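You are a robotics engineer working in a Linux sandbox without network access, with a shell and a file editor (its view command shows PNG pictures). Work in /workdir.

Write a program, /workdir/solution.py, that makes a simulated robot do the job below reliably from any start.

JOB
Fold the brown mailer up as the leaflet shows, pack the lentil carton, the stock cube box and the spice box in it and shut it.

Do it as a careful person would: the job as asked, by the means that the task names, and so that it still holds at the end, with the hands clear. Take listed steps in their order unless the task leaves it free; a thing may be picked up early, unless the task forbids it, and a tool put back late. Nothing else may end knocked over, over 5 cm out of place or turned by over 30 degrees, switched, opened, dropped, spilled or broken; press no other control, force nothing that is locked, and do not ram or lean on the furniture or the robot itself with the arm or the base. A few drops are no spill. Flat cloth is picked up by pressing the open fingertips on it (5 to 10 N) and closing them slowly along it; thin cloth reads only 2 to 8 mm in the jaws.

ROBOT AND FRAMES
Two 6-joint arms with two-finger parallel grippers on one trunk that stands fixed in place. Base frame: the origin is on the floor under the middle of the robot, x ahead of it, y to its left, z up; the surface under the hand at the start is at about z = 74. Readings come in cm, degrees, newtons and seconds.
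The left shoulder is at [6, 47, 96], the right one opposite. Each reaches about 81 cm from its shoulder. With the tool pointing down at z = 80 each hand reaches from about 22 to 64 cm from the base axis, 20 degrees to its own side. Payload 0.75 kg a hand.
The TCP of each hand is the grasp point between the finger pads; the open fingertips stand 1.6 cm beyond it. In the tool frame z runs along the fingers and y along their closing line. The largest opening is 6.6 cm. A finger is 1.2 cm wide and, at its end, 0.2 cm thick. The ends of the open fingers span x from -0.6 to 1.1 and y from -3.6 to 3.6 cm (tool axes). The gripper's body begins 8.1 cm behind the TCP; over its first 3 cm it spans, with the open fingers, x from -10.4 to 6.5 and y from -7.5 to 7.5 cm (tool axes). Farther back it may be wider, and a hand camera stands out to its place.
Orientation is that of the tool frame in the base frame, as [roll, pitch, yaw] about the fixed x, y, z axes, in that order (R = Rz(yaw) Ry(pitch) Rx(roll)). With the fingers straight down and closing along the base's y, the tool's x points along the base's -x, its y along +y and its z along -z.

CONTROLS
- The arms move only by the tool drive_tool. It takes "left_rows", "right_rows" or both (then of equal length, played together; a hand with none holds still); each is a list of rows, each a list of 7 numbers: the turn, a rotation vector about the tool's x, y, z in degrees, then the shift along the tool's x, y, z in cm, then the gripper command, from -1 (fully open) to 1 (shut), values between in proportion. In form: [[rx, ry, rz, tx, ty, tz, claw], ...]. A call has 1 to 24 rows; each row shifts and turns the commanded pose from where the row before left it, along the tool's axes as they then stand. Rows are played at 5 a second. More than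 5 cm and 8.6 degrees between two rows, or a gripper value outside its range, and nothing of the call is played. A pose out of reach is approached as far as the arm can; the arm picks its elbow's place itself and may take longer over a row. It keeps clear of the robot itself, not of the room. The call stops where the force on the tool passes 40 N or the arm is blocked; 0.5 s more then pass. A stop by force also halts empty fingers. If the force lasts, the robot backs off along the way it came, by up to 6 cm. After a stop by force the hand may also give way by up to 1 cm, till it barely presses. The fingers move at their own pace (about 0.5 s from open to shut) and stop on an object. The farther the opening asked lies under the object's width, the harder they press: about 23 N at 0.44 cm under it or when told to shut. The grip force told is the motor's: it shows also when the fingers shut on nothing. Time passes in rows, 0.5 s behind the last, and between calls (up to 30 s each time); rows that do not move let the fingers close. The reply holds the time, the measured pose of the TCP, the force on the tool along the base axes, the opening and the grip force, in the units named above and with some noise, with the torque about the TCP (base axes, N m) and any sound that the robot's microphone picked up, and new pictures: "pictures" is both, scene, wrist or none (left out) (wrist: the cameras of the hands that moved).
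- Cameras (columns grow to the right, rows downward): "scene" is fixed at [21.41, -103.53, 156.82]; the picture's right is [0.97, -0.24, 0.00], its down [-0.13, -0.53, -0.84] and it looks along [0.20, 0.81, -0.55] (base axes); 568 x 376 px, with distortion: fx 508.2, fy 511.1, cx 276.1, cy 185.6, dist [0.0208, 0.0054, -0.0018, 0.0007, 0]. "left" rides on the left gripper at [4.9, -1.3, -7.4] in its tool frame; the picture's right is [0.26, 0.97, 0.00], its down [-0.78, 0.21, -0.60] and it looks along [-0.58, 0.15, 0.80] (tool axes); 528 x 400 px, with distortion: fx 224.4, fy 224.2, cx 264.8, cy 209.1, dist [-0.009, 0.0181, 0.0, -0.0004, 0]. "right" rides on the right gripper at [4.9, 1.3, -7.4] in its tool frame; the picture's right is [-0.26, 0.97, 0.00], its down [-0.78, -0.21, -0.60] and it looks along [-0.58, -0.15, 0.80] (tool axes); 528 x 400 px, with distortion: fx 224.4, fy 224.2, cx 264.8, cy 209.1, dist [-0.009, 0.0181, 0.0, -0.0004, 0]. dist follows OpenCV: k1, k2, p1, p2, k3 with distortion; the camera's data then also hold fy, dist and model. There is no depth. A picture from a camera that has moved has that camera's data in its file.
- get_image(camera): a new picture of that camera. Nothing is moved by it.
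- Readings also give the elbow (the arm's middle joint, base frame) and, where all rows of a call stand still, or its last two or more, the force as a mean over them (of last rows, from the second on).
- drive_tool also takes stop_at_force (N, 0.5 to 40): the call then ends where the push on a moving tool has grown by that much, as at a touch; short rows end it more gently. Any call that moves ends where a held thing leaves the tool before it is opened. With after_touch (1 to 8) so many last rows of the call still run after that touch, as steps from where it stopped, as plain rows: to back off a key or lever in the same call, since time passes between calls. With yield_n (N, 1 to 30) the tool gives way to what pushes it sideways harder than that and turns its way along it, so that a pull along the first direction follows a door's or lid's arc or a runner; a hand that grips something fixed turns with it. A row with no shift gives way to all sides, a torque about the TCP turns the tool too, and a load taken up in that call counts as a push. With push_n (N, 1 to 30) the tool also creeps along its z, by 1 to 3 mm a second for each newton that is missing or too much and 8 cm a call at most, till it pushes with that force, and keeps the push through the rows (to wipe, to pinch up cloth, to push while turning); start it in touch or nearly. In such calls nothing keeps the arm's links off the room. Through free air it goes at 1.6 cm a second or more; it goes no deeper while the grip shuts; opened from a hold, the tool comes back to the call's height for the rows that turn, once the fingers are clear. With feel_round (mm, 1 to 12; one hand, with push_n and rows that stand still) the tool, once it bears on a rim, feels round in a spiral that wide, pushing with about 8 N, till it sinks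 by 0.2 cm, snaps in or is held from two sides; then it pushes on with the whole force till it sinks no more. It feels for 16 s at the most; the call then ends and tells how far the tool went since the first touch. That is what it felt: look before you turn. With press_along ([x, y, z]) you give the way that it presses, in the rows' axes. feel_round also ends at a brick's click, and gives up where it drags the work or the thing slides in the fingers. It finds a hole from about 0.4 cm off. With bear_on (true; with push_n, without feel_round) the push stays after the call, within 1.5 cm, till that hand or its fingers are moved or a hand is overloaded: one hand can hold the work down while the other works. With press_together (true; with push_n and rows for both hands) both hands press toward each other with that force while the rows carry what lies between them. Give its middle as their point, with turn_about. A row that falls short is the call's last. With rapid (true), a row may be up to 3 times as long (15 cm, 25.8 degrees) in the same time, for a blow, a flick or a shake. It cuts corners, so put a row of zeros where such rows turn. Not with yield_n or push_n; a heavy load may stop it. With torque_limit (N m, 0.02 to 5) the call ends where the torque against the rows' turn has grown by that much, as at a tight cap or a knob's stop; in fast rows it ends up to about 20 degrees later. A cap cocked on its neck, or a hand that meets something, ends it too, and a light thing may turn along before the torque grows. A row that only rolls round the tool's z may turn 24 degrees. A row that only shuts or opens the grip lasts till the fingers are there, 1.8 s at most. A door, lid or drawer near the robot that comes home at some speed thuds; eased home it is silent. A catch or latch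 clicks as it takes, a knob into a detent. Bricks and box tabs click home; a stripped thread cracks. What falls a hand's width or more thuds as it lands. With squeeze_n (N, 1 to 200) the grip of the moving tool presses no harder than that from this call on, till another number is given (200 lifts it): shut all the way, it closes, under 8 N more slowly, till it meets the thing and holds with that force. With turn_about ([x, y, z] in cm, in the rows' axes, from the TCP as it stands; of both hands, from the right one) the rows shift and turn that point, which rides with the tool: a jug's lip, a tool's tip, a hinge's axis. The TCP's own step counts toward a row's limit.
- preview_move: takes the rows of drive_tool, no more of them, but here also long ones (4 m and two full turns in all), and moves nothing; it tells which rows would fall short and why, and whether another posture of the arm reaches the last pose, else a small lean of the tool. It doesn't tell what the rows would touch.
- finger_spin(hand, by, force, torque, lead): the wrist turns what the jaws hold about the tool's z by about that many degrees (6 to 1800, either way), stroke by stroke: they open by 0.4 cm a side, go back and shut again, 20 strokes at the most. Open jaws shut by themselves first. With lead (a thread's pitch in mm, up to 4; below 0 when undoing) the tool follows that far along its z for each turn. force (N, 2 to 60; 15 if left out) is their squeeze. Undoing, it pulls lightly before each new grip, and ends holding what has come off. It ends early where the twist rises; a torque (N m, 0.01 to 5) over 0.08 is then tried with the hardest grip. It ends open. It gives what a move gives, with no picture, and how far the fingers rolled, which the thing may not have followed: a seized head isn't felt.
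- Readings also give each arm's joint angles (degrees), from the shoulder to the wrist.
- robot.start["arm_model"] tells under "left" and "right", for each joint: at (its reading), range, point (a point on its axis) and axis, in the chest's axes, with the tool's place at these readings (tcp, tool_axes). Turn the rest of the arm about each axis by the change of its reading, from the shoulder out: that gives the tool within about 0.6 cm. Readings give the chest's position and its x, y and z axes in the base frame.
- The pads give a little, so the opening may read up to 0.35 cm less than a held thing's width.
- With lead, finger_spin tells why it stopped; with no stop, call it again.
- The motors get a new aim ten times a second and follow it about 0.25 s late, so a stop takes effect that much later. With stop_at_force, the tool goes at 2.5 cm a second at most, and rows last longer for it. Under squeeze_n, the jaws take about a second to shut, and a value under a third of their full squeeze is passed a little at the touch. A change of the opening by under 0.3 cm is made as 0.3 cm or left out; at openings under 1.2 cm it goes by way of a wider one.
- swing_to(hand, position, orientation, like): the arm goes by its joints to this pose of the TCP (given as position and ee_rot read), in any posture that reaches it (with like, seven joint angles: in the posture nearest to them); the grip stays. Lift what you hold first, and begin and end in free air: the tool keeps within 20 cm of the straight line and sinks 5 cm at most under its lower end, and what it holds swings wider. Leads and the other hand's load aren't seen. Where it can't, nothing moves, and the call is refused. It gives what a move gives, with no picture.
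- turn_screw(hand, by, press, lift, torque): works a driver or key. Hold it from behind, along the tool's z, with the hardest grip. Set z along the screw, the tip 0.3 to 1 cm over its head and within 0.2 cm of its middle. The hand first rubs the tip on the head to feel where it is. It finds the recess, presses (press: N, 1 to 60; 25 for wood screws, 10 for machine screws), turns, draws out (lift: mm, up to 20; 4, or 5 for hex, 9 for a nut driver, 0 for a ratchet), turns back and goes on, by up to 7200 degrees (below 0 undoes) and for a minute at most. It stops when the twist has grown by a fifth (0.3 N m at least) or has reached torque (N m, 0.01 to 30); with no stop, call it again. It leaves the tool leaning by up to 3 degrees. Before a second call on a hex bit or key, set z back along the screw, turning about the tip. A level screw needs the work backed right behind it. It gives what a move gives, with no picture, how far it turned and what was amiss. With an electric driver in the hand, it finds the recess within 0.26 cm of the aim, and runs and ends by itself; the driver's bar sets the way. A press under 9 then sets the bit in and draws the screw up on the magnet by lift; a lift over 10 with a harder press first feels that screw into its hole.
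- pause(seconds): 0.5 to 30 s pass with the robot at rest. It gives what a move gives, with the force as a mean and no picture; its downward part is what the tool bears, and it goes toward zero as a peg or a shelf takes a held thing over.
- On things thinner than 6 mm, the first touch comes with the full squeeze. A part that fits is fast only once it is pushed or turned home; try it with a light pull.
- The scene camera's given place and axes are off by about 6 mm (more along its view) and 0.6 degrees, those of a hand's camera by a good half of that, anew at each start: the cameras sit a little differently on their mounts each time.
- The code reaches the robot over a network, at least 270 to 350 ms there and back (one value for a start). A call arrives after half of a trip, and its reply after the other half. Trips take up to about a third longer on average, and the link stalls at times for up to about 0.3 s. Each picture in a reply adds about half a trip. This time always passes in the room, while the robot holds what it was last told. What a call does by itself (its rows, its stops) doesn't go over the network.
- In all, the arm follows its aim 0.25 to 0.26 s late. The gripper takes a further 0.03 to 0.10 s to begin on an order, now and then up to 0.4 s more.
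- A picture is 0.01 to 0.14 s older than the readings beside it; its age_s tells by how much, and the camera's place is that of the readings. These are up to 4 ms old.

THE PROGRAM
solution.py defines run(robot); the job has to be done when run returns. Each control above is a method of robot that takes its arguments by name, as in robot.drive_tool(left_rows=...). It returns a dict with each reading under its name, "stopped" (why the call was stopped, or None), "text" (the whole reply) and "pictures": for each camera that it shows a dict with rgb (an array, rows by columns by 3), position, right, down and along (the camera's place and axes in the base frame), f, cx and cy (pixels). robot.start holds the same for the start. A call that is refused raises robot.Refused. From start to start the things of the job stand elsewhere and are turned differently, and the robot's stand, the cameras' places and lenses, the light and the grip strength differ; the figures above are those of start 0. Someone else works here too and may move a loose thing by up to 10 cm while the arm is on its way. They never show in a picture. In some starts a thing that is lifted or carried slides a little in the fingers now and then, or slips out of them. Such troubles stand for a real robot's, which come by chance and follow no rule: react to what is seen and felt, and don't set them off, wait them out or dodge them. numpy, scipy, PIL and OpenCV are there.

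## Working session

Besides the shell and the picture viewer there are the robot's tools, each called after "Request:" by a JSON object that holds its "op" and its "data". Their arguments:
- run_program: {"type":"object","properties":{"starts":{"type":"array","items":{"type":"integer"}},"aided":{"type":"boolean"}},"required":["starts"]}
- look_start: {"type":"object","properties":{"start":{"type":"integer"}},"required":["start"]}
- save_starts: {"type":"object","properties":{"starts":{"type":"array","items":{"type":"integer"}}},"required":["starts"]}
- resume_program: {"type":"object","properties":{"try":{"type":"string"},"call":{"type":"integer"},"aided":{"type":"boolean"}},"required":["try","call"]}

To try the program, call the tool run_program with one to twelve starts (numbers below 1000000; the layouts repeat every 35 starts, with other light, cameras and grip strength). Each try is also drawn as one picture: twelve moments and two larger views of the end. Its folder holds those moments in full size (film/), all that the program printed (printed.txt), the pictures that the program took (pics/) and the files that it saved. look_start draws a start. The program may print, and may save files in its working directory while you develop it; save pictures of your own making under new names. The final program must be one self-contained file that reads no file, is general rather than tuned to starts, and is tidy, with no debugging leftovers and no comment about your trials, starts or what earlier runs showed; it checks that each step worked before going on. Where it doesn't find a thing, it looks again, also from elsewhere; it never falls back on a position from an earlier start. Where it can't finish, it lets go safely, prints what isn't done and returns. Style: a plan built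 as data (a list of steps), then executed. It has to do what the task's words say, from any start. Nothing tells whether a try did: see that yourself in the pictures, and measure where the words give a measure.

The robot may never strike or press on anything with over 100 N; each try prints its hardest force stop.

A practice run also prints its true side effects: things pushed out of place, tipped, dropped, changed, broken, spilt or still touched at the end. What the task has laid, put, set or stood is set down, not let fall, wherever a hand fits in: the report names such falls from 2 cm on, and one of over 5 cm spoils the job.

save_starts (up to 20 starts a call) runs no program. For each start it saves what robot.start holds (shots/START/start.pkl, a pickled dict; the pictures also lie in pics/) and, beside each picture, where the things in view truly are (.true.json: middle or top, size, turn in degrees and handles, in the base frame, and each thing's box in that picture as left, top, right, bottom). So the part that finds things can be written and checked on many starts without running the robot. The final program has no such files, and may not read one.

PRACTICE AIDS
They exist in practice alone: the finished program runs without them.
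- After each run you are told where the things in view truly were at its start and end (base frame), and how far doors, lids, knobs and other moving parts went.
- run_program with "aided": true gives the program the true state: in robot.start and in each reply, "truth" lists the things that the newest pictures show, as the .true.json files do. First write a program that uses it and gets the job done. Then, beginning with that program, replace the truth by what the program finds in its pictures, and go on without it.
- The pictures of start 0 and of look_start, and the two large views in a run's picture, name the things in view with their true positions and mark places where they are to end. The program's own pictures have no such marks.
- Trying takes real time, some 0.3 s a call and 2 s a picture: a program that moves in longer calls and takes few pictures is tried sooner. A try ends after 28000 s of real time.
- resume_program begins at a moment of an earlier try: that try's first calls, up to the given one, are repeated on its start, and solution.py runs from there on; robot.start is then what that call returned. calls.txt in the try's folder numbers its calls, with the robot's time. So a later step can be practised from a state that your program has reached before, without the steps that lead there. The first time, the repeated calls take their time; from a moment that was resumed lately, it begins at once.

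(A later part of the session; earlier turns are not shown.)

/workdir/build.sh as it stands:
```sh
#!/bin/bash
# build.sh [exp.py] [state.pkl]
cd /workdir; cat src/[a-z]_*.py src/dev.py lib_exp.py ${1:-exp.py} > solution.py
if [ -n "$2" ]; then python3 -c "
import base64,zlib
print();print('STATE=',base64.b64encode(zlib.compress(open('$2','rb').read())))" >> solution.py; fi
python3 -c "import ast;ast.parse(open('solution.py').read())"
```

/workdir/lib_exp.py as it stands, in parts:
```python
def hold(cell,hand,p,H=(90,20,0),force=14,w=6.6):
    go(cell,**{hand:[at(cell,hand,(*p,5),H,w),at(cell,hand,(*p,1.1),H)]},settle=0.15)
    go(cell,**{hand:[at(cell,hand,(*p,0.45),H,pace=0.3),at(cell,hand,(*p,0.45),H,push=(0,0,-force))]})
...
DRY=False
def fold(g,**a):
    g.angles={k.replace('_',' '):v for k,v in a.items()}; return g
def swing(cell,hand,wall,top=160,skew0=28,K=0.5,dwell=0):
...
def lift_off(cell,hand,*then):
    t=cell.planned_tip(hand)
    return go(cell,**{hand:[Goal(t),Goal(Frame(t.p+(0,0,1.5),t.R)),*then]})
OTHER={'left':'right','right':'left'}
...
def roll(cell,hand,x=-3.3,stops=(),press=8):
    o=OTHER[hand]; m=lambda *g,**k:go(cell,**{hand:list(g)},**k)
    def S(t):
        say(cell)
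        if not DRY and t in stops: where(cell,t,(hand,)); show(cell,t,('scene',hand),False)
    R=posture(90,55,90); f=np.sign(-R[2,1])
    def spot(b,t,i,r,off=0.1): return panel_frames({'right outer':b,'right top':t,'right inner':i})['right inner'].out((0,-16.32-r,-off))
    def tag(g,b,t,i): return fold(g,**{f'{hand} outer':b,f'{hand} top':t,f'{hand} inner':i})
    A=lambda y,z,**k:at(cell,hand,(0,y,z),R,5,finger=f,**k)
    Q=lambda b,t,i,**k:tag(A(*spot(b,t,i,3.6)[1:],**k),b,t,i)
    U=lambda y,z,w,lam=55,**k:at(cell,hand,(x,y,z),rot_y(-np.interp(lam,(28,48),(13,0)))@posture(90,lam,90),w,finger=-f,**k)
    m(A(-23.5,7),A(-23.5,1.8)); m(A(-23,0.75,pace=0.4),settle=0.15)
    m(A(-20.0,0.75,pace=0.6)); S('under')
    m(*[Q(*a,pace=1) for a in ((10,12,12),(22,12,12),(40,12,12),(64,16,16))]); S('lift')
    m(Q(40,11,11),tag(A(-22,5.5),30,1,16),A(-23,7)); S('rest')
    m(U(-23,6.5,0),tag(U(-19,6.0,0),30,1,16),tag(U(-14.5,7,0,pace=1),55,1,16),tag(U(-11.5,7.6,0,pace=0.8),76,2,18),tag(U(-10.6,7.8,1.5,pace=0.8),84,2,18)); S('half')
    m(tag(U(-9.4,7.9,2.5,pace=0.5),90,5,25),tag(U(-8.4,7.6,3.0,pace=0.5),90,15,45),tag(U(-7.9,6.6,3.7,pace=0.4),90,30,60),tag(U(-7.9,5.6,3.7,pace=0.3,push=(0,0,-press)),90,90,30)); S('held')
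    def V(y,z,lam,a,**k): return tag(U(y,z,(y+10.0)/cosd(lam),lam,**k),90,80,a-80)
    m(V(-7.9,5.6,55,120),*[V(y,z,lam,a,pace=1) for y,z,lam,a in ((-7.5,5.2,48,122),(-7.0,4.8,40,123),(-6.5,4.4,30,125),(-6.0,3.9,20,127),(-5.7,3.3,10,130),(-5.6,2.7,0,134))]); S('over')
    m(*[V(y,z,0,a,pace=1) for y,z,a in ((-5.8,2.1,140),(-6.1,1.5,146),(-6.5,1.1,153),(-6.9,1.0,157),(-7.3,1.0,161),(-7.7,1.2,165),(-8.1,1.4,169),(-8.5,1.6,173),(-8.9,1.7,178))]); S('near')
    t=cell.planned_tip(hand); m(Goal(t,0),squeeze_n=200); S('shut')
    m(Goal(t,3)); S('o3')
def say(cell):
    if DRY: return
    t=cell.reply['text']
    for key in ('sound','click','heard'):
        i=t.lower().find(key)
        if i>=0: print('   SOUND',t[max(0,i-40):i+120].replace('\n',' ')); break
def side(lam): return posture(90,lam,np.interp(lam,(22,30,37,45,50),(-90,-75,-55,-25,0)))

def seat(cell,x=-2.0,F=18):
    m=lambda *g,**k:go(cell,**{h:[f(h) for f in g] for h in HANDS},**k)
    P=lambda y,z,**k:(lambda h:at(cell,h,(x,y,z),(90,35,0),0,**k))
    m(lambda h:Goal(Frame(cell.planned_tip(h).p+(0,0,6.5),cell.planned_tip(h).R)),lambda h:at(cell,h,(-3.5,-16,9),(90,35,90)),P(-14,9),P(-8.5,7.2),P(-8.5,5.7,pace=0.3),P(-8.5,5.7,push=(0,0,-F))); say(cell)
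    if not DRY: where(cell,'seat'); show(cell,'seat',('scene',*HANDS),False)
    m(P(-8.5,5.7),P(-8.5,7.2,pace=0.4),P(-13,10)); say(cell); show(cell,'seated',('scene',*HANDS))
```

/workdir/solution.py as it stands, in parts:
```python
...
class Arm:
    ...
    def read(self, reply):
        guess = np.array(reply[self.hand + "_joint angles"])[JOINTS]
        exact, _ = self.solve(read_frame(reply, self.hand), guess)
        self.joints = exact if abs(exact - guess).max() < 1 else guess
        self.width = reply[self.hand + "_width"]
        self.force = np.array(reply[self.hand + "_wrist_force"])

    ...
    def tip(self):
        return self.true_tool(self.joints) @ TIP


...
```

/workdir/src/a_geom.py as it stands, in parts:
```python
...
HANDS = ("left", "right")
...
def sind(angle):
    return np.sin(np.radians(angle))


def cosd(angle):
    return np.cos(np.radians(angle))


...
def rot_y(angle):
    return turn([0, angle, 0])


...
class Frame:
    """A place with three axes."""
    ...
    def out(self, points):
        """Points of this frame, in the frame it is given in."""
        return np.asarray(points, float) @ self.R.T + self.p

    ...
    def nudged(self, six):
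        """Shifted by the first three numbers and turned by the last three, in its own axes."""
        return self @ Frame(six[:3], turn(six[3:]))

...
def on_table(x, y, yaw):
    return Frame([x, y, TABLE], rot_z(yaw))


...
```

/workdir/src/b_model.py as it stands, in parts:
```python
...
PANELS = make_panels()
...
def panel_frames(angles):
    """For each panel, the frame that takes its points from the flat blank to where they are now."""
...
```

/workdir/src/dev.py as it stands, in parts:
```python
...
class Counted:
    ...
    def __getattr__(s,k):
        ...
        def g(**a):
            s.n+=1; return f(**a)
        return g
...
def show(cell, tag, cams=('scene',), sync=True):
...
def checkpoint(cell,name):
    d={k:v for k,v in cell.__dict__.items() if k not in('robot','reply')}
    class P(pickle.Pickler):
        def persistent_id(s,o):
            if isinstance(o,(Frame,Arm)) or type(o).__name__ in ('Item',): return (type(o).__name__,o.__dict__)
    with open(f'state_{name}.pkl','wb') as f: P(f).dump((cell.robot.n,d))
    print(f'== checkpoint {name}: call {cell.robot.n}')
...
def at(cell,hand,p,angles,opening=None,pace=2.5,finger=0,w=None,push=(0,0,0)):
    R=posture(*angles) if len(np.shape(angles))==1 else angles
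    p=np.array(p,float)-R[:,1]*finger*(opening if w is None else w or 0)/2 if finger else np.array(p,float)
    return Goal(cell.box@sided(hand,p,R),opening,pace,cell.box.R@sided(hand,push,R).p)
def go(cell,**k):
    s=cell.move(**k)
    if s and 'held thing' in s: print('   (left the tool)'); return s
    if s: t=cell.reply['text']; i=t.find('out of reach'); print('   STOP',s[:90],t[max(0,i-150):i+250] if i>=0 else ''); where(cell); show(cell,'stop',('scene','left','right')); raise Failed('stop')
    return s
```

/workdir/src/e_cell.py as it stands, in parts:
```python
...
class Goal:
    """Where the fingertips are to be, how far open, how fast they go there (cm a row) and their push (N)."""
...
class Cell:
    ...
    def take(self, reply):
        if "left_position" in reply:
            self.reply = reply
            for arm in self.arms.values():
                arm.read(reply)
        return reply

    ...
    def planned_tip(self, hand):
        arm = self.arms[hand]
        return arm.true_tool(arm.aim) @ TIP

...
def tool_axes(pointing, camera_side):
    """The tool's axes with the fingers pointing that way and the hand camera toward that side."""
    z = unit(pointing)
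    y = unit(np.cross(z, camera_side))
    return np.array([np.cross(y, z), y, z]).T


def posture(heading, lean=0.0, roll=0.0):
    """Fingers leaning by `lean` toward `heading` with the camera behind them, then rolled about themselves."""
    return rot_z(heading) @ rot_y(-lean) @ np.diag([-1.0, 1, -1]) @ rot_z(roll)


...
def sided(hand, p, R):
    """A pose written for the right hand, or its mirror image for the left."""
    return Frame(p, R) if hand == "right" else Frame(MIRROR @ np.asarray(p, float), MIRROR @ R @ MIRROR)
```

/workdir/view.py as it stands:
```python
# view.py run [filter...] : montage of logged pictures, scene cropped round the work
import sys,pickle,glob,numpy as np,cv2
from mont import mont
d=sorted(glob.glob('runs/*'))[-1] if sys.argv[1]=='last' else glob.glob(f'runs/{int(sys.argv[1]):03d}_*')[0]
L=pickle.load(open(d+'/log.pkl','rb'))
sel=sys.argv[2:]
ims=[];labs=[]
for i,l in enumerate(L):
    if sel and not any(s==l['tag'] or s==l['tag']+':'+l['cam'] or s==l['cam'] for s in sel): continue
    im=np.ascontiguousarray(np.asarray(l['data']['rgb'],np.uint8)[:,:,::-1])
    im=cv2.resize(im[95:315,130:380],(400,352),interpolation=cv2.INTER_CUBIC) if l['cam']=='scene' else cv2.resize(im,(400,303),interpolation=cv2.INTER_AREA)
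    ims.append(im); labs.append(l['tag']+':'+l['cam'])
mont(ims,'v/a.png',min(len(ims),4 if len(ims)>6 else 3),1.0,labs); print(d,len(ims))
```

```bash
cd /workdir && python3 - <<'E'
s=open('lib_exp.py').read()
i=s.index("    t=cell.planned_tip(hand); m(Goal(t,0),squeeze_n=200); S('shut')"); j=s.index('def say')
s=s[:i]+'''    t=cell.planned_tip(hand); m(Goal(t,0),squeeze_n=12); S('shut')
    low=Frame(t.p-(0,0,0.7),t.R); m(Goal(low,0,0.15,(0,0,-15))); S('slid')
    m(Goal(low,0)); m(Goal(low,1.5),squeeze_n=200); S('o1')
'''+s[j:]
s=s.replace("(-8.5,1.6,173),(-8.9,1.7,178)","(-8.5,1.7,173),(-8.9,2.0,178)")
i=s.index('def say'); j=s.index('def side(')
s=s[:i]+"def say(cell): pass\n"+s[j:]
open('lib_exp.py','w').write(s)
s=open('src/dev.py').read()
s=s.replace("            s.n+=1; return f(**a)","""            s.n+=1; r=f(**a); i=r['text'].find('heard:')
            if i>=0: print('   ',r['text'][i:i+60].split('\\n')[0])
            return r""")
open('src/dev.py','w').write(s)
E
cat > exp.py <<'E'
def experiment(cell):
    roll(cell,'right',stops=('near','shut','slid','o1'))
    go(cell,left=[Goal(cell.planned_tip('left'),0),Goal(cell.planned_tip('left'),2)]); show(cell,'free')
    checkpoint(cell,'side2')
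    seat(cell)
    checkpoint(cell,'seated')
E
./build.sh exp.py runs/048_start14/state_before2.pkl && python3 dry.py q | tail -1
```

```text
dry ok
```

Request:
{"op": "resume_program", "data": {"try": "runs/048_start14", "call": 314, "aided": true}}

```text
start 14: the program ran to its end; ended at 640 s after 32 calls; force stops 0; side effects: none; picture: runs/049_start14/film.png
truly, at the start (base frame, cm): brown mailer middle [30.8, -5.0, 74.1], turned -89.0 degrees; lentil carton middle [47.6, 31.2, 74.9], turned -108.0 degrees; brown mailer inside top [31.2, -5.0, 74.3], turned -89.0 degrees; stock cube box middle [53.2, 22.5, 74.9], turned -101.0 degrees; spice box middle [52.0, -25.6, 74.9], turned -78.0 degrees; brown mailer left inner wall middle [30.5, 14.2, 74.1], turned to 0.0 degrees (shut 90.0, open 0.0); brown mailer left wall top middle [30.5, 11.0, 74.1], turned to 0.0 degrees (shut 90.0, open 0.0); brown mailer back wall middle [39.6, -4.8, 74.1], turned to -0.0 degrees (shut 90.0, open 0.0); brown mailer right outer wall middle [31.1, -17.7, 74.1], turned to -0.0 degrees (shut 90.0, open 0.0); brown mailer left outer wall middle [30.6, 7.8, 74.1], turned to -0.0 degrees (shut 90.0, open 0.0); brown mailer right back ear middle [39.7, -16.9, 74.1], turned to 0.0 degrees (shut 90.0, open 0.0); brown mailer left back ear middle [39.3, 7.3, 74.1], turned to 0.0 degrees (shut 90.0, open 0.0); brown mailer right wall top middle [31.1, -21.0, 74.1], turned to 0.0 degrees (shut 90.0, open 0.0); brown mailer front wall middle [22.1, -5.1, 74.1], turned to 0.0 degrees (shut 90.0, open 0.0); brown mailer right front ear middle [22.4, -17.2, 74.1], turned to -0.0 degrees (shut 90.0, open 0.0); brown mailer left front ear middle [21.9, 7.0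, 74.1], turned to -0.0 degrees (shut 90.0, open 0.0)
truly, at the end (base frame, cm): brown mailer middle [40.7, 8.9, 74.1], turned -90.0 degrees; brown mailer inside top [41.1, 8.9, 74.3], turned -90.0 degrees; stock cube box middle [57.3, 21.6, 74.9], turned -92.0 degrees; spice box middle [52.0, -25.6, 74.9], turned -78.0 degrees; brown mailer left wall top middle [40.6, 18.4, 80.0], turned to 86.5 degrees (shut 90.0, open 0.0); brown mailer right wall top middle [40.7, -0.6, 80.0], turned to 80.6 degrees (shut 90.0, open 0.0); brown mailer left lid wing middle [46.7, 19.7, 85.8], turned to 1.3 degrees (shut 90.0, open 0.0); brown mailer right lid wing middle [46.8, -1.9, 85.8], turned to 0.1 degrees (shut 90.0, open 0.0); brown mailer left outer wall middle [40.6, 18.7, 77.1], turned to 89.5 degrees (shut 90.0, open 0.0); brown mailer left inner wall middle [40.6, 18.0, 77.1], turned to 92.8 degrees (shut 90.0, open 0.0); brown mailer right outer wall middle [40.7, -1.0, 77.1], turned to 89.6 degrees (shut 90.0, open 0.0); brown mailer right inner wall middle [40.7, -0.3, 77.2], turned to 98.6 degrees (shut 90.0, open 0.0); brown mailer lid middle [46.8, 8.9, 85.7], turned to 0.5 degrees (shut 90.0, open 0.0); brown mailer front wall middle [34.7, 8.9, 77.0], turned to 89.0 degrees (shut 90.0, open 0.0); brown mailer tuck flap middle [46.8, 8.9, 94.0], turned to -0.0 degrees (shut 90.0, open 0.0); brown mailer back wall middle [46.6, 8.9, 77.1], turned to 88.9 degrees (shut 90.0, open 0.0)
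truly, parts that move: brown mailer left inner wall turns from 90 (shut) to 0 (open) degrees: 0 at the start, 0 to 101.9 on the way, 92.8 at the end; brown mailer left wall top turns from 90 (shut) to 0 (open) degrees: 0 at the start, 0 to 86.5 on the way, 86.5 at the end; brown mailer back wall turns from 90 (shut) to 0 (open) degrees: -0 at the start, -0 to 88.9 on the way, 88.9 at the end; brown mailer right outer wall turns from 90 (shut) to 0 (open) degrees: -0 at the start, -0 to 90 on the way, 89.6 at the end; brown mailer left outer wall turns from 90 (shut) to 0 (open) degrees: -0 at the start, -0 to 90 on the way, 89.5 at the end; brown mailer right back ear turns from 90 (shut) to 0 (open) degrees: 0 at the start, 0 to 91.9 on the way, 89.6 at the end; brown mailer left back ear turns from 90 (shut) to 0 (open) degrees: 0 at the start, 0 to 0 on the way, 0 at the end; brown mailer right wall top turns from 90 (shut) to 0 (open) degrees: 0 at the start, 0 to 98.4 on the way, 80.6 at the end
    heard: click, click
   (left the tool)
   near r [-3.5 -9.2  2. ] e[0. 0. 0.] w1.41 F[1. 0. 1.] stopped in row 9 (right hand): the held thing left the tool; the commanded pose is now the measured one
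[near] [40.7, 8.7, 74.2] 0.0 F=87 Lfe=90 Lo=90 Lt=80 Li=100 Lw=1 Rfe=90 Rbe=90 Ro=90 Rt=70 Ri=109
   shut r [-3.4 -9.2  2. ] e[ 0.1 -0.   0. ] w0.83 F[ 6.  9. -4.] 
[shut] [40.7, 8.8, 74.2] 0.0 F=87 Lfe=90 Lo=90 Lt=80 Li=100 Lw=1 Rfe=90 Ro=90 Rt=71 Ri=109
   slid r [-3.3 -9.2  1.9] e[0.2 0.  0.7] w0.83 F[-5. -6. 14.] 
[slid] [40.8, 8.8, 74.2] 0.0 F=87 Lfe=90 Lo=90 Lt=80 Li=100 Lw=1 Rfe=90 Ro=90 Rt=72 Ri=108
   o1 r [-3.3 -9.2  1.9] e[0.2 0.  0.7] w1.54 F[ 0.  1. -0.] 
[o1] [40.8, 8.9, 74.1] 0.0 F=88 Lfe=90 Lo=90 Lt=80 Li=100 Lw=1 Rfe=90 Ro=90 Rt=76 Ri=104
[free] [40.8, 8.9, 74.1] 0.0 F=88 Lfe=90 Lo=90 Lt=80 Li=99 Lw=1 Rfe=90 Ro=90 Rt=76 Ri=103
== checkpoint side2: call 337
    heard: click, click
   seat l [-1.7  8.2  6. ] e[ 0.3 -0.3  0.3] w0.0 F[ 1. -1. 15.] | r [-2.1 -8.3  6.1] e[-0.1  0.2  0.4] w0.0 F[ 1.  3. 10.] 
[seat] [40.7, 8.9, 74.1] 0.0 F=89 B=89 Lfe=90 Lo=90 Lt=86 Li=93 Lw=1 Rfe=90 Ro=90 Rt=81 Ri=99
[seated] [40.7, 8.9, 74.1] 0.0 F=89 B=89 Lo=90 Lt=86 Li=93 Lw=1 Ro=90 Rt=81 Ri=99
== checkpoint seated: call 346
```

```bash
cd /workdir && cat >> lib_exp.py <<'E'
def wing_in(cell,hand,top=166,s=4.4,r=3.4):
    A=dict(back=89)
    head=lambda a:np.interp(a,(0,90,140,170),(105,88,72,62))
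    def G(a,off=0.3,r=r,**k):
        p=panel_frames({**A,'right wing':a})['right wing'].out((11.7+s,-8.72-r,-off))
        return fold(at(cell,hand,p,(head(a),54,0),0,**k),**{f'{hand} wing':max(a,0)})
    m=lambda *g,**k:go(cell,**{hand:list(g)},**k)
    m(at(cell,hand,(4,-21,13),(100,54,0),0),G(0,2.2,r+4),G(0,2.0),*[G(a,pace=1.0) for a in np.linspace(0,60,4)]); show(cell,'w60',('scene',),False)
    m(*[G(a,pace=1.0) for a in np.linspace(60,top,7)])
    if not DRY: cell.take(cell.robot.pause(seconds=2)); show(cell,'wing',('scene',hand),False)
    m(*[G(a,pace=1.5) for a in np.linspace(top,80,5)[1:]],fold(G(70,1.5),**{f'{hand} wing':90}),at(cell,hand,(0,-18,12),(90,45,0)))
    show(cell,'winged',('scene',hand))
def flap_in(cell,hand,top=112,skew=52,cam=1):
    grip=Frame((23.18+3.0,-4.6,0.15),tool_axes((-cosd(skew),sind(skew),0),(cam*sind(skew),cam*cosd(skew),0)))
    def G(l,g,w=0,back=0,**k):
        p=panel_frames(dict(back=89,lid=l,flap=g))['flap']@grip.nudged([0,0,-back,0,0,0])
        return fold(at(cell,hand,p.p,p.R,w,**k),lid=l,flap=g)
    m=lambda *g,**k:go(cell,**{hand:list(g)},**k)
    cell.swing(hand,G(0,0,back=8).tip); m(G(0,0,5,back=8),G(0,0,5)); show(cell,'pre',('scene',hand),False); m(G(0,0)); P=(0,0,-3)
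    m(*[G(min(g/3,6),g,push=P,pace=1.5) for g in np.linspace(0,top,9)[1:]]); show(cell,'flap',('scene',hand),False)
    m(*[G(3,g,pace=1.5) for g in np.linspace(top,58,5)[1:]]); m(G(3,58,3)); m(G(3,58,3,back=6)); show(cell,'flapped',('scene',hand))
def shut(cell,hand,y=-2.5,lam=58):
    def tips(l,g,a,b,gap):
        fr=panel_frames(dict(back=89,lid=l,flap=g))
        return fr['flap'].out((23.18+a,y,-0.15)),fr['lid'].out((23.18-b,y,-0.15-gap))
    def G(l,g,a=3,b=3,gap=0,**k):
        p,q=tips(l,g,a,b,gap); d=q-p
        R=rot_y(-np.degrees(np.arctan2(d[2],d[0])))@posture(90,lam,0)
        return fold(at(cell,hand,(p+q)/2,R,min(6.6,np.linalg.norm(d)),**k),lid=l,flap=g)
    m=lambda *g,**k:go(cell,**{hand:list(g)},**k)
    g=G(3,56,3,0.5,2); m(Goal(Frame(g.tip.p+(0,0,3),g.tip.R),g.opening),g); show(cell,'pre',('scene',hand),False)
    m(*[G(*a,pace=1) for a in ((8,68,3,0.7,1.8),(15,76,3,1,1.4),(22,82,3,1.5,1),(30,88,3,2,0.6),(38,94,3,2.5,0.2))]); show(cell,'l38',('scene',hand),False)
    m(*[G(*a,pace=0.8) for a in ((45,101),(51,107),(56,112))]); show(cell,'l56',('scene',hand),False)
    m(*[G(*a,pace=0.6) for a in ((61,112),(66,112),(70,110),(73,106,2.7))]); show(cell,'l73',('scene',hand),False)
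    R=cell.box.R.T@cell.planned_tip(hand).R; R=sided(hand,(0,0,0),R).R; f=np.sign(R[0,1])
    T=lambda l,off=0.15,**k:fold(at(cell,hand,panel_frames(dict(back=89,lid=l))['lid'].out((23.18-2.6,y,-off)),R,6,finger=f,**k),lid=min(l,90),flap=np.interp(l,(73,90),(103,90)))
    m(T(73)); m(T(80,pace=0.5),T(87,pace=0.5),T(94,pace=0.5)); show(cell,'home',('scene',hand),False)
    m(T(90,1,pace=0.4),T(90,6)); show(cell,'shut',('scene',hand))
E
cat > exp.py <<'E'
def experiment(cell):
    cell.angles={k:90 for k in PANELS if k!='floor' and 'wing' not in k and k not in('lid','flap')}
    P=lambda y,z,**k:{h:[at(cell,h,(-2,y,z),(90,35,0),0,**k)] for h in HANDS}
    for h in HANDS: cell.swing(h,cell.planned_tip(h))
    go(cell,**P(-8.5,7.2)); go(cell,**P(-8.5,5.8,pace=0.3)); go(cell,**P(-8.5,5.8,push=(0,0,-22))); show(cell,'seat'); go(cell,**P(-8.5,5.8,push=(0,0,-4)))
    cell.box=on_table(38.5,1,0); go(cell,**P(-8.5,5.8,push=(0,0,-4),pace=0.8)); go(cell,**P(-8.5,7.5)); go(cell,**P(-18,12)); show(cell,'moved')
    checkpoint(cell,'moved')
    for hand in HANDS:
        o=OTHER[hand]; H=(0,25,0)
        go(cell,**{o:[at(cell,o,(-5,-12,13),(0,10,0),0),at(cell,o,(-3,-1.5,9),H)]}); hold(cell,o,(-1,-1.5),H,w=0,force=16)
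        wing_in(cell,hand)
        lift_off(cell,o,at(cell,o,(-3,-1.5,9),H),at(cell,o,(-7,-12,13),(0,10,0),0),at(cell,o,(-4,-19,13),(90,30,0),0))
    checkpoint(cell,'wings')
    flap_in(cell,'right')
    checkpoint(cell,'flap')
    shut(cell,'right')
E
./build.sh exp.py runs/049_start14/state_seated.pkl && python3 dry.py q | cut -c1-200
```

```text
  dry l 3 j [  27   23  115   57   40 -106] tip [-2.   8.5  7.2] l.rail-left wing:0.5@1 r.rail-right wing:0.5@1
  dry l 5 j [  27   25  115   60   39 -109] tip [-2.   8.5  5.8] l.rail-left wing:0.3@1 r.rail-right wing:0.3@1
  dry l 8 j [  27   25  115   60   39 -109] tip [-2.   8.5  5.8] l.rail-left wing:0.3@1 r.rail-right wing:0.3@1
  dry l 6 j [  27   25  115   60   39 -109] tip [-2.   8.5  5.8] l.rail-left wing:0.3@1 r.rail-right wing:0.3@1
  dry l 11 j [ 39  28 110  60  34 -98] tip [-2.   8.5  5.8] r.rail-lid:-0.1@0 r.rail-right wing:-0.0@0 l.rail-left wing:-0.0@0
  dry l 2 j [ 39  26 109  56  35 -94] tip [-2.   8.5  7.5] l.rail-left wing:0.3@0 r.rail-right wing:0.3@0
  dry r 9 j [ 63  50  74 -29  52  81] tip [-1.  -1.5  0.4] r.shank-front:0.8@2
  dry l 17 j [  25   30  106   79   52 -124] tip [ 3.4 10.8 10.4] r.shank-front:0.8@0 l.shank-left wing:0.7@4
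  dry l 13 j [  39   27  112  121   23 -135] tip [ 4.8  5.5 10.4] r.shank-front:0.8@1 l.shank-left wing:0.9@7
  dry l 12 j [  21   16  120   68   48 -117] tip [-0. 18. 12.] r.shank-front:0.8@1
  dry r 29 j [ 32   9 120  40  44 -86] tip [ -4. -19.  13.] r.shank-front:0.8@1
  dry l 9 j [ 62  47  81 -29  48  83] tip [-1.   1.5  0.4] l.shank-front:0.8@1
  dry r 17 j [  28   32  103   77   52 -123] tip [  3.4 -10.8  10.4] l.shank-front:0.8@0 r.shank-right wing:0.7@4
  dry r 13 j [  42   29  108  119   22 -134] tip [ 4.8 -5.5 10.4] l.shank-front:0.8@1 r.shank-right wing:0.9@7
  dry r 12 j [  24   18  118   67   48 -116] tip [ -0. -18.  12.] l.shank-front:0.8@1
  dry l 29 j [ 29   7 123  43  44 -89] tip [-4. 19. 13.] l.shank-front:0.8@1
  dry r 1 j [33 29 85 60 53 89] tip [ 6.3 -4.6 20.4] r.shank-flap:0.7@1
FAILED the right hand cannot reach [40.6 -3.6 91.9]
```

```bash
cd /workdir && ls && wc -l src/*.py lib_exp.py exp.py dry.py view.py && cat build.sh && cat src/a_geom.py src/b_model.py
```

```text
T0.npy
T1.npy
build.sh
dry.py
exp.py
fing.py
lay.py
lib0.py
lib_exp.py
mont.py
mv0.py
outline.py
outline2.py
pics
rgb1.npy
runs
s1.py
shots
solution.py
src
start0
t1.py
t2.py
t3.py
t4.py
v
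view.py
  105 src/a_geom.py
   99 src/b_model.py
  171 src/c_cam.py
  113 src/d_arm.py
   75 src/dev.py
  152 src/e_cell.py
  117 src/f_find.py
  157 lib_exp.py
   16 exp.py
   94 dry.py
   13 view.py
 1112 total
#!/bin/bash
# build.sh [exp.py] [state.pkl]
cd /workdir; cat src/[a-z]_*.py src/dev.py lib_exp.py ${1:-exp.py} > solution.py
if [ -n "$2" ]; then python3 -c "
import base64,zlib
print();print('STATE=',base64.b64encode(zlib.compress(open('$2','rb').read())))" >> solution.py; fi
python3 -c "import ast;ast.parse(open('solution.py').read())"
"""Fold a roll-end mailer, pack three small boxes in it and shut it, with two soft arms.

Lengths are in cm and angles in degrees.  The mailer's frame has its origin on the table under the
middle of the floor panel, x toward the lid, y to the left and z up.
"""
import cv2
import numpy as np
from scipy.ndimage import map_coordinates

TABLE = 74.0
HANDS = ("left", "right")
SIDE = {"left": 1, "right": -1}


class Failed(Exception):
    """A step could not be done."""


# ---------------------------------------------------------------- geometry

def vec(*values):
    return np.array(values, float)


def unit(v):
    v = np.asarray(v, float)
    return v / np.linalg.norm(v, axis=-1, keepdims=True)


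def sind(angle):
    return np.sin(np.radians(angle))


def cosd(angle):
    return np.cos(np.radians(angle))


def turn(rotvec):
    """The rotation matrix of a rotation vector in degrees."""
    return cv2.Rodrigues(np.radians(np.asarray(rotvec, float)))[0]


def rotvec(matrix):
    return np.degrees(cv2.Rodrigues(np.ascontiguousarray(matrix))[0].ravel())


def rot_x(angle):
    return turn([angle, 0, 0])


def rot_y(angle):
    return turn([0, angle, 0])


def rot_z(angle):
    return turn([0, 0, angle])


def nearest_rotation(matrix):
    u, _, vt = np.linalg.svd(np.asarray(matrix, float))
    return u @ vt


class Frame:
    """A place with three axes."""

    def __init__(self, p=(0, 0, 0), R=None):
        self.p = np.asarray(p, float)
        self.R = np.eye(3) if R is None else R

    def __matmul__(self, other):
        return Frame(self.p + self.R @ other.p, self.R @ other.R)

    def inverse(self):
        return Frame(-self.R.T @ self.p, self.R.T)

    def out(self, points):
        """Points of this frame, in the frame it is given in."""
        return np.asarray(points, float) @ self.R.T + self.p

    def into(self, points):
        return (np.asarray(points, float) - self.p) @ self.R

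    def nudged(self, six):
        """Shifted by the first three numbers and turned by the last three, in its own axes."""
        return self @ Frame(six[:3], turn(six[3:]))

    def toward(self, other, share):
        return Frame(self.p + share * (other.p - self.p), self.R @ turn(share * rotvec(self.R.T @ other.R)))


def on_table(x, y, yaw):
    return Frame([x, y, TABLE], rot_z(yaw))


def least_squares(residuals, x, rounds=4):
    """Gauss-Newton steps; returns the solution and its information matrix."""
    x = np.array(x, float)
    for _ in range(rounds):
        r = residuals(x)
        J = np.array([residuals(x + 1e-4 * e) - r for e in np.eye(len(x))]).T / 1e-4
        information = J.T @ J
        x -= np.linalg.solve(information + 1e-9 * np.eye(len(x)), J.T @ r)
    return x, information


# ---------------------------------------------------------------- the mailer

CARD = 0.3


def both_halves(half):
    return half + [(x, -y) for x, y in reversed(half)]


def make_panels():
    """name: (parent, a point of the crease, its axis, outline), all as the blank lies flat."""
    panels = {
        "floor": (None, None, None, both_halves([(-5.9, 9.82), (5.9, 9.82)])),
        "front": ("floor", (-5.9, 0), (0, 1, 0), both_halves([(-10.65, 0.3), (-11.05, 0.87), (-11.68, 1.05),
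                                                             (-11.68, 9.5), (-5.9, 9.5)])),
        "back": ("floor", (5.9, 0), (0, -1, 0), both_halves([(5.9, 9.5), (11.7, 9.5)])),
        "lid": ("back", (11.7, 0), (0, -1, 0), both_halves([(11.7, 8.72), (23.18, 8.72)])),
        "flap": ("lid", (23.18, 0), (0, -1, 0), both_halves([(23.18, 8.25), (26.1, 8.25), (27.06, 8.05),
                                                            (27.72, 7.63), (28.17, 6.97), (28.4, 5.94)])),
    }
    ear = [(6.35, 9.5), (6.35, 14.7), (6.72, 15.03), (9.93, 15.03), (11.3, 12.55), (11.5, 9.5)]
    wing = [(12.1, 8.72), (12.3, 9.64), (12.77, 10.5), (13.76, 11.59), (15.4, 12.78), (16.97, 13.63),
            (20.83, 13.6), (22.55, 8.72)]
    for hand, s in SIDE.items():
        for name, parent, crease, outline in (
                ("front ear", "front", 9.5, [(-x, y) for x, y in ear]),
                ("back ear", "back", 9.5, ear),
                ("outer", "floor", 9.82, [(-6.02, 9.82), (-6.02, 15.63), (6.02, 15.63), (6.02, 9.82)]),
                ("top", hand + " outer", 15.63, [(-5.68, 15.63), (-5.68, 16.32), (5.68, 16.32), (5.68, 15.63)]),
                ("inner", hand + " top", 16.32, [(-5.66, 16.32), (-5.33, 21.97), (5.33, 21.97), (5.66, 16.32)]),
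                ("wing", "lid", 8.72, wing)):
            panels[f"{hand} {name}"] = (parent, (0, s * crease), (s, 0, 0), [(x, s * y) for x, y in outline])
    return panels


PANELS = make_panels()
TABS = [(x, s * 22.1) for x in (-3.1, 3.1) for s in (1, -1)]


def panel_frames(angles):
    """For each panel, the frame that takes its points from the flat blank to where they are now."""
    frames = {}
    for name, (parent, point, axis, _) in PANELS.items():
        if parent is None:
            frames[name] = Frame()
        else:
            R = turn(angles.get(name, 0.0) * np.array(axis))
            pivot = vec(*point, CARD / 2)
            frames[name] = frames[parent] @ Frame(pivot - R @ pivot, R)
    return frames


def outline_raster(outline, scale=20):
    raster = np.zeros((50 * scale, 50 * scale), np.uint8)
    cv2.fillPoly(raster, [np.round((np.array(outline) + (15, 25)) * scale * 16).astype(np.int32)], 1, shift=4)
    return raster > 0


RASTERS = {name: outline_raster(panel[3]) for name, panel in PANELS.items()}


def in_panel(name, points):
    """Which points of the flat blank lie in this panel."""
    index = np.clip(np.round((points[..., :2] + (15, 25)) * 20), 0, 999).astype(int)
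    return RASTERS[name][index[..., 1], index[..., 0]]


def panel_edges(name, step=0.45):
    """Points along a panel's outline, with the outward direction at each."""
    outline = np.c_[PANELS[name][3], np.full(len(PANELS[name][3]), CARD / 2)]
    points, outward = [], []
    for a, b in zip(outline, np.roll(outline, -1, axis=0)):
        count = max(1, int(np.linalg.norm(b - a) / step))
        normal = unit(np.cross(b - a, [0, 0, 1]))
        if in_panel(name, (a + b) / 2 + 0.15 * normal):
            normal = -normal
        for share in (np.arange(count) + 0.5) / count:
            point = a + share * (b - a)
            if not any(abs(point[0] - x) < 1.5 and abs(point[1] - y) < 0.3 for x, y in TABS):
                points.append(point)
                outward.append(normal)
    return np.array(points), np.array(outward)


EDGES = {name: panel_edges(name) for name in PANELS}


def first_hit(frames, origin, rays):
    """How far along each ray the first panel lies (inf for none), and that panel's number."""
    depth = np.full(rays.shape[:-1], np.inf)
    which = np.full(rays.shape[:-1], -1)
    for number, (name, frame) in enumerate(frames.items()):
        start, along = frame.into(origin), rays @ frame.R
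        t = (CARD / 2 - start[2]) / np.where(abs(along[..., 2]) < 1e-6, 1e-6, along[..., 2])
        hit = (t > 0) & (t < depth) & in_panel(name, start + t[..., None] * along)
        depth[hit], which[hit] = t[hit], number
    return depth, which
```

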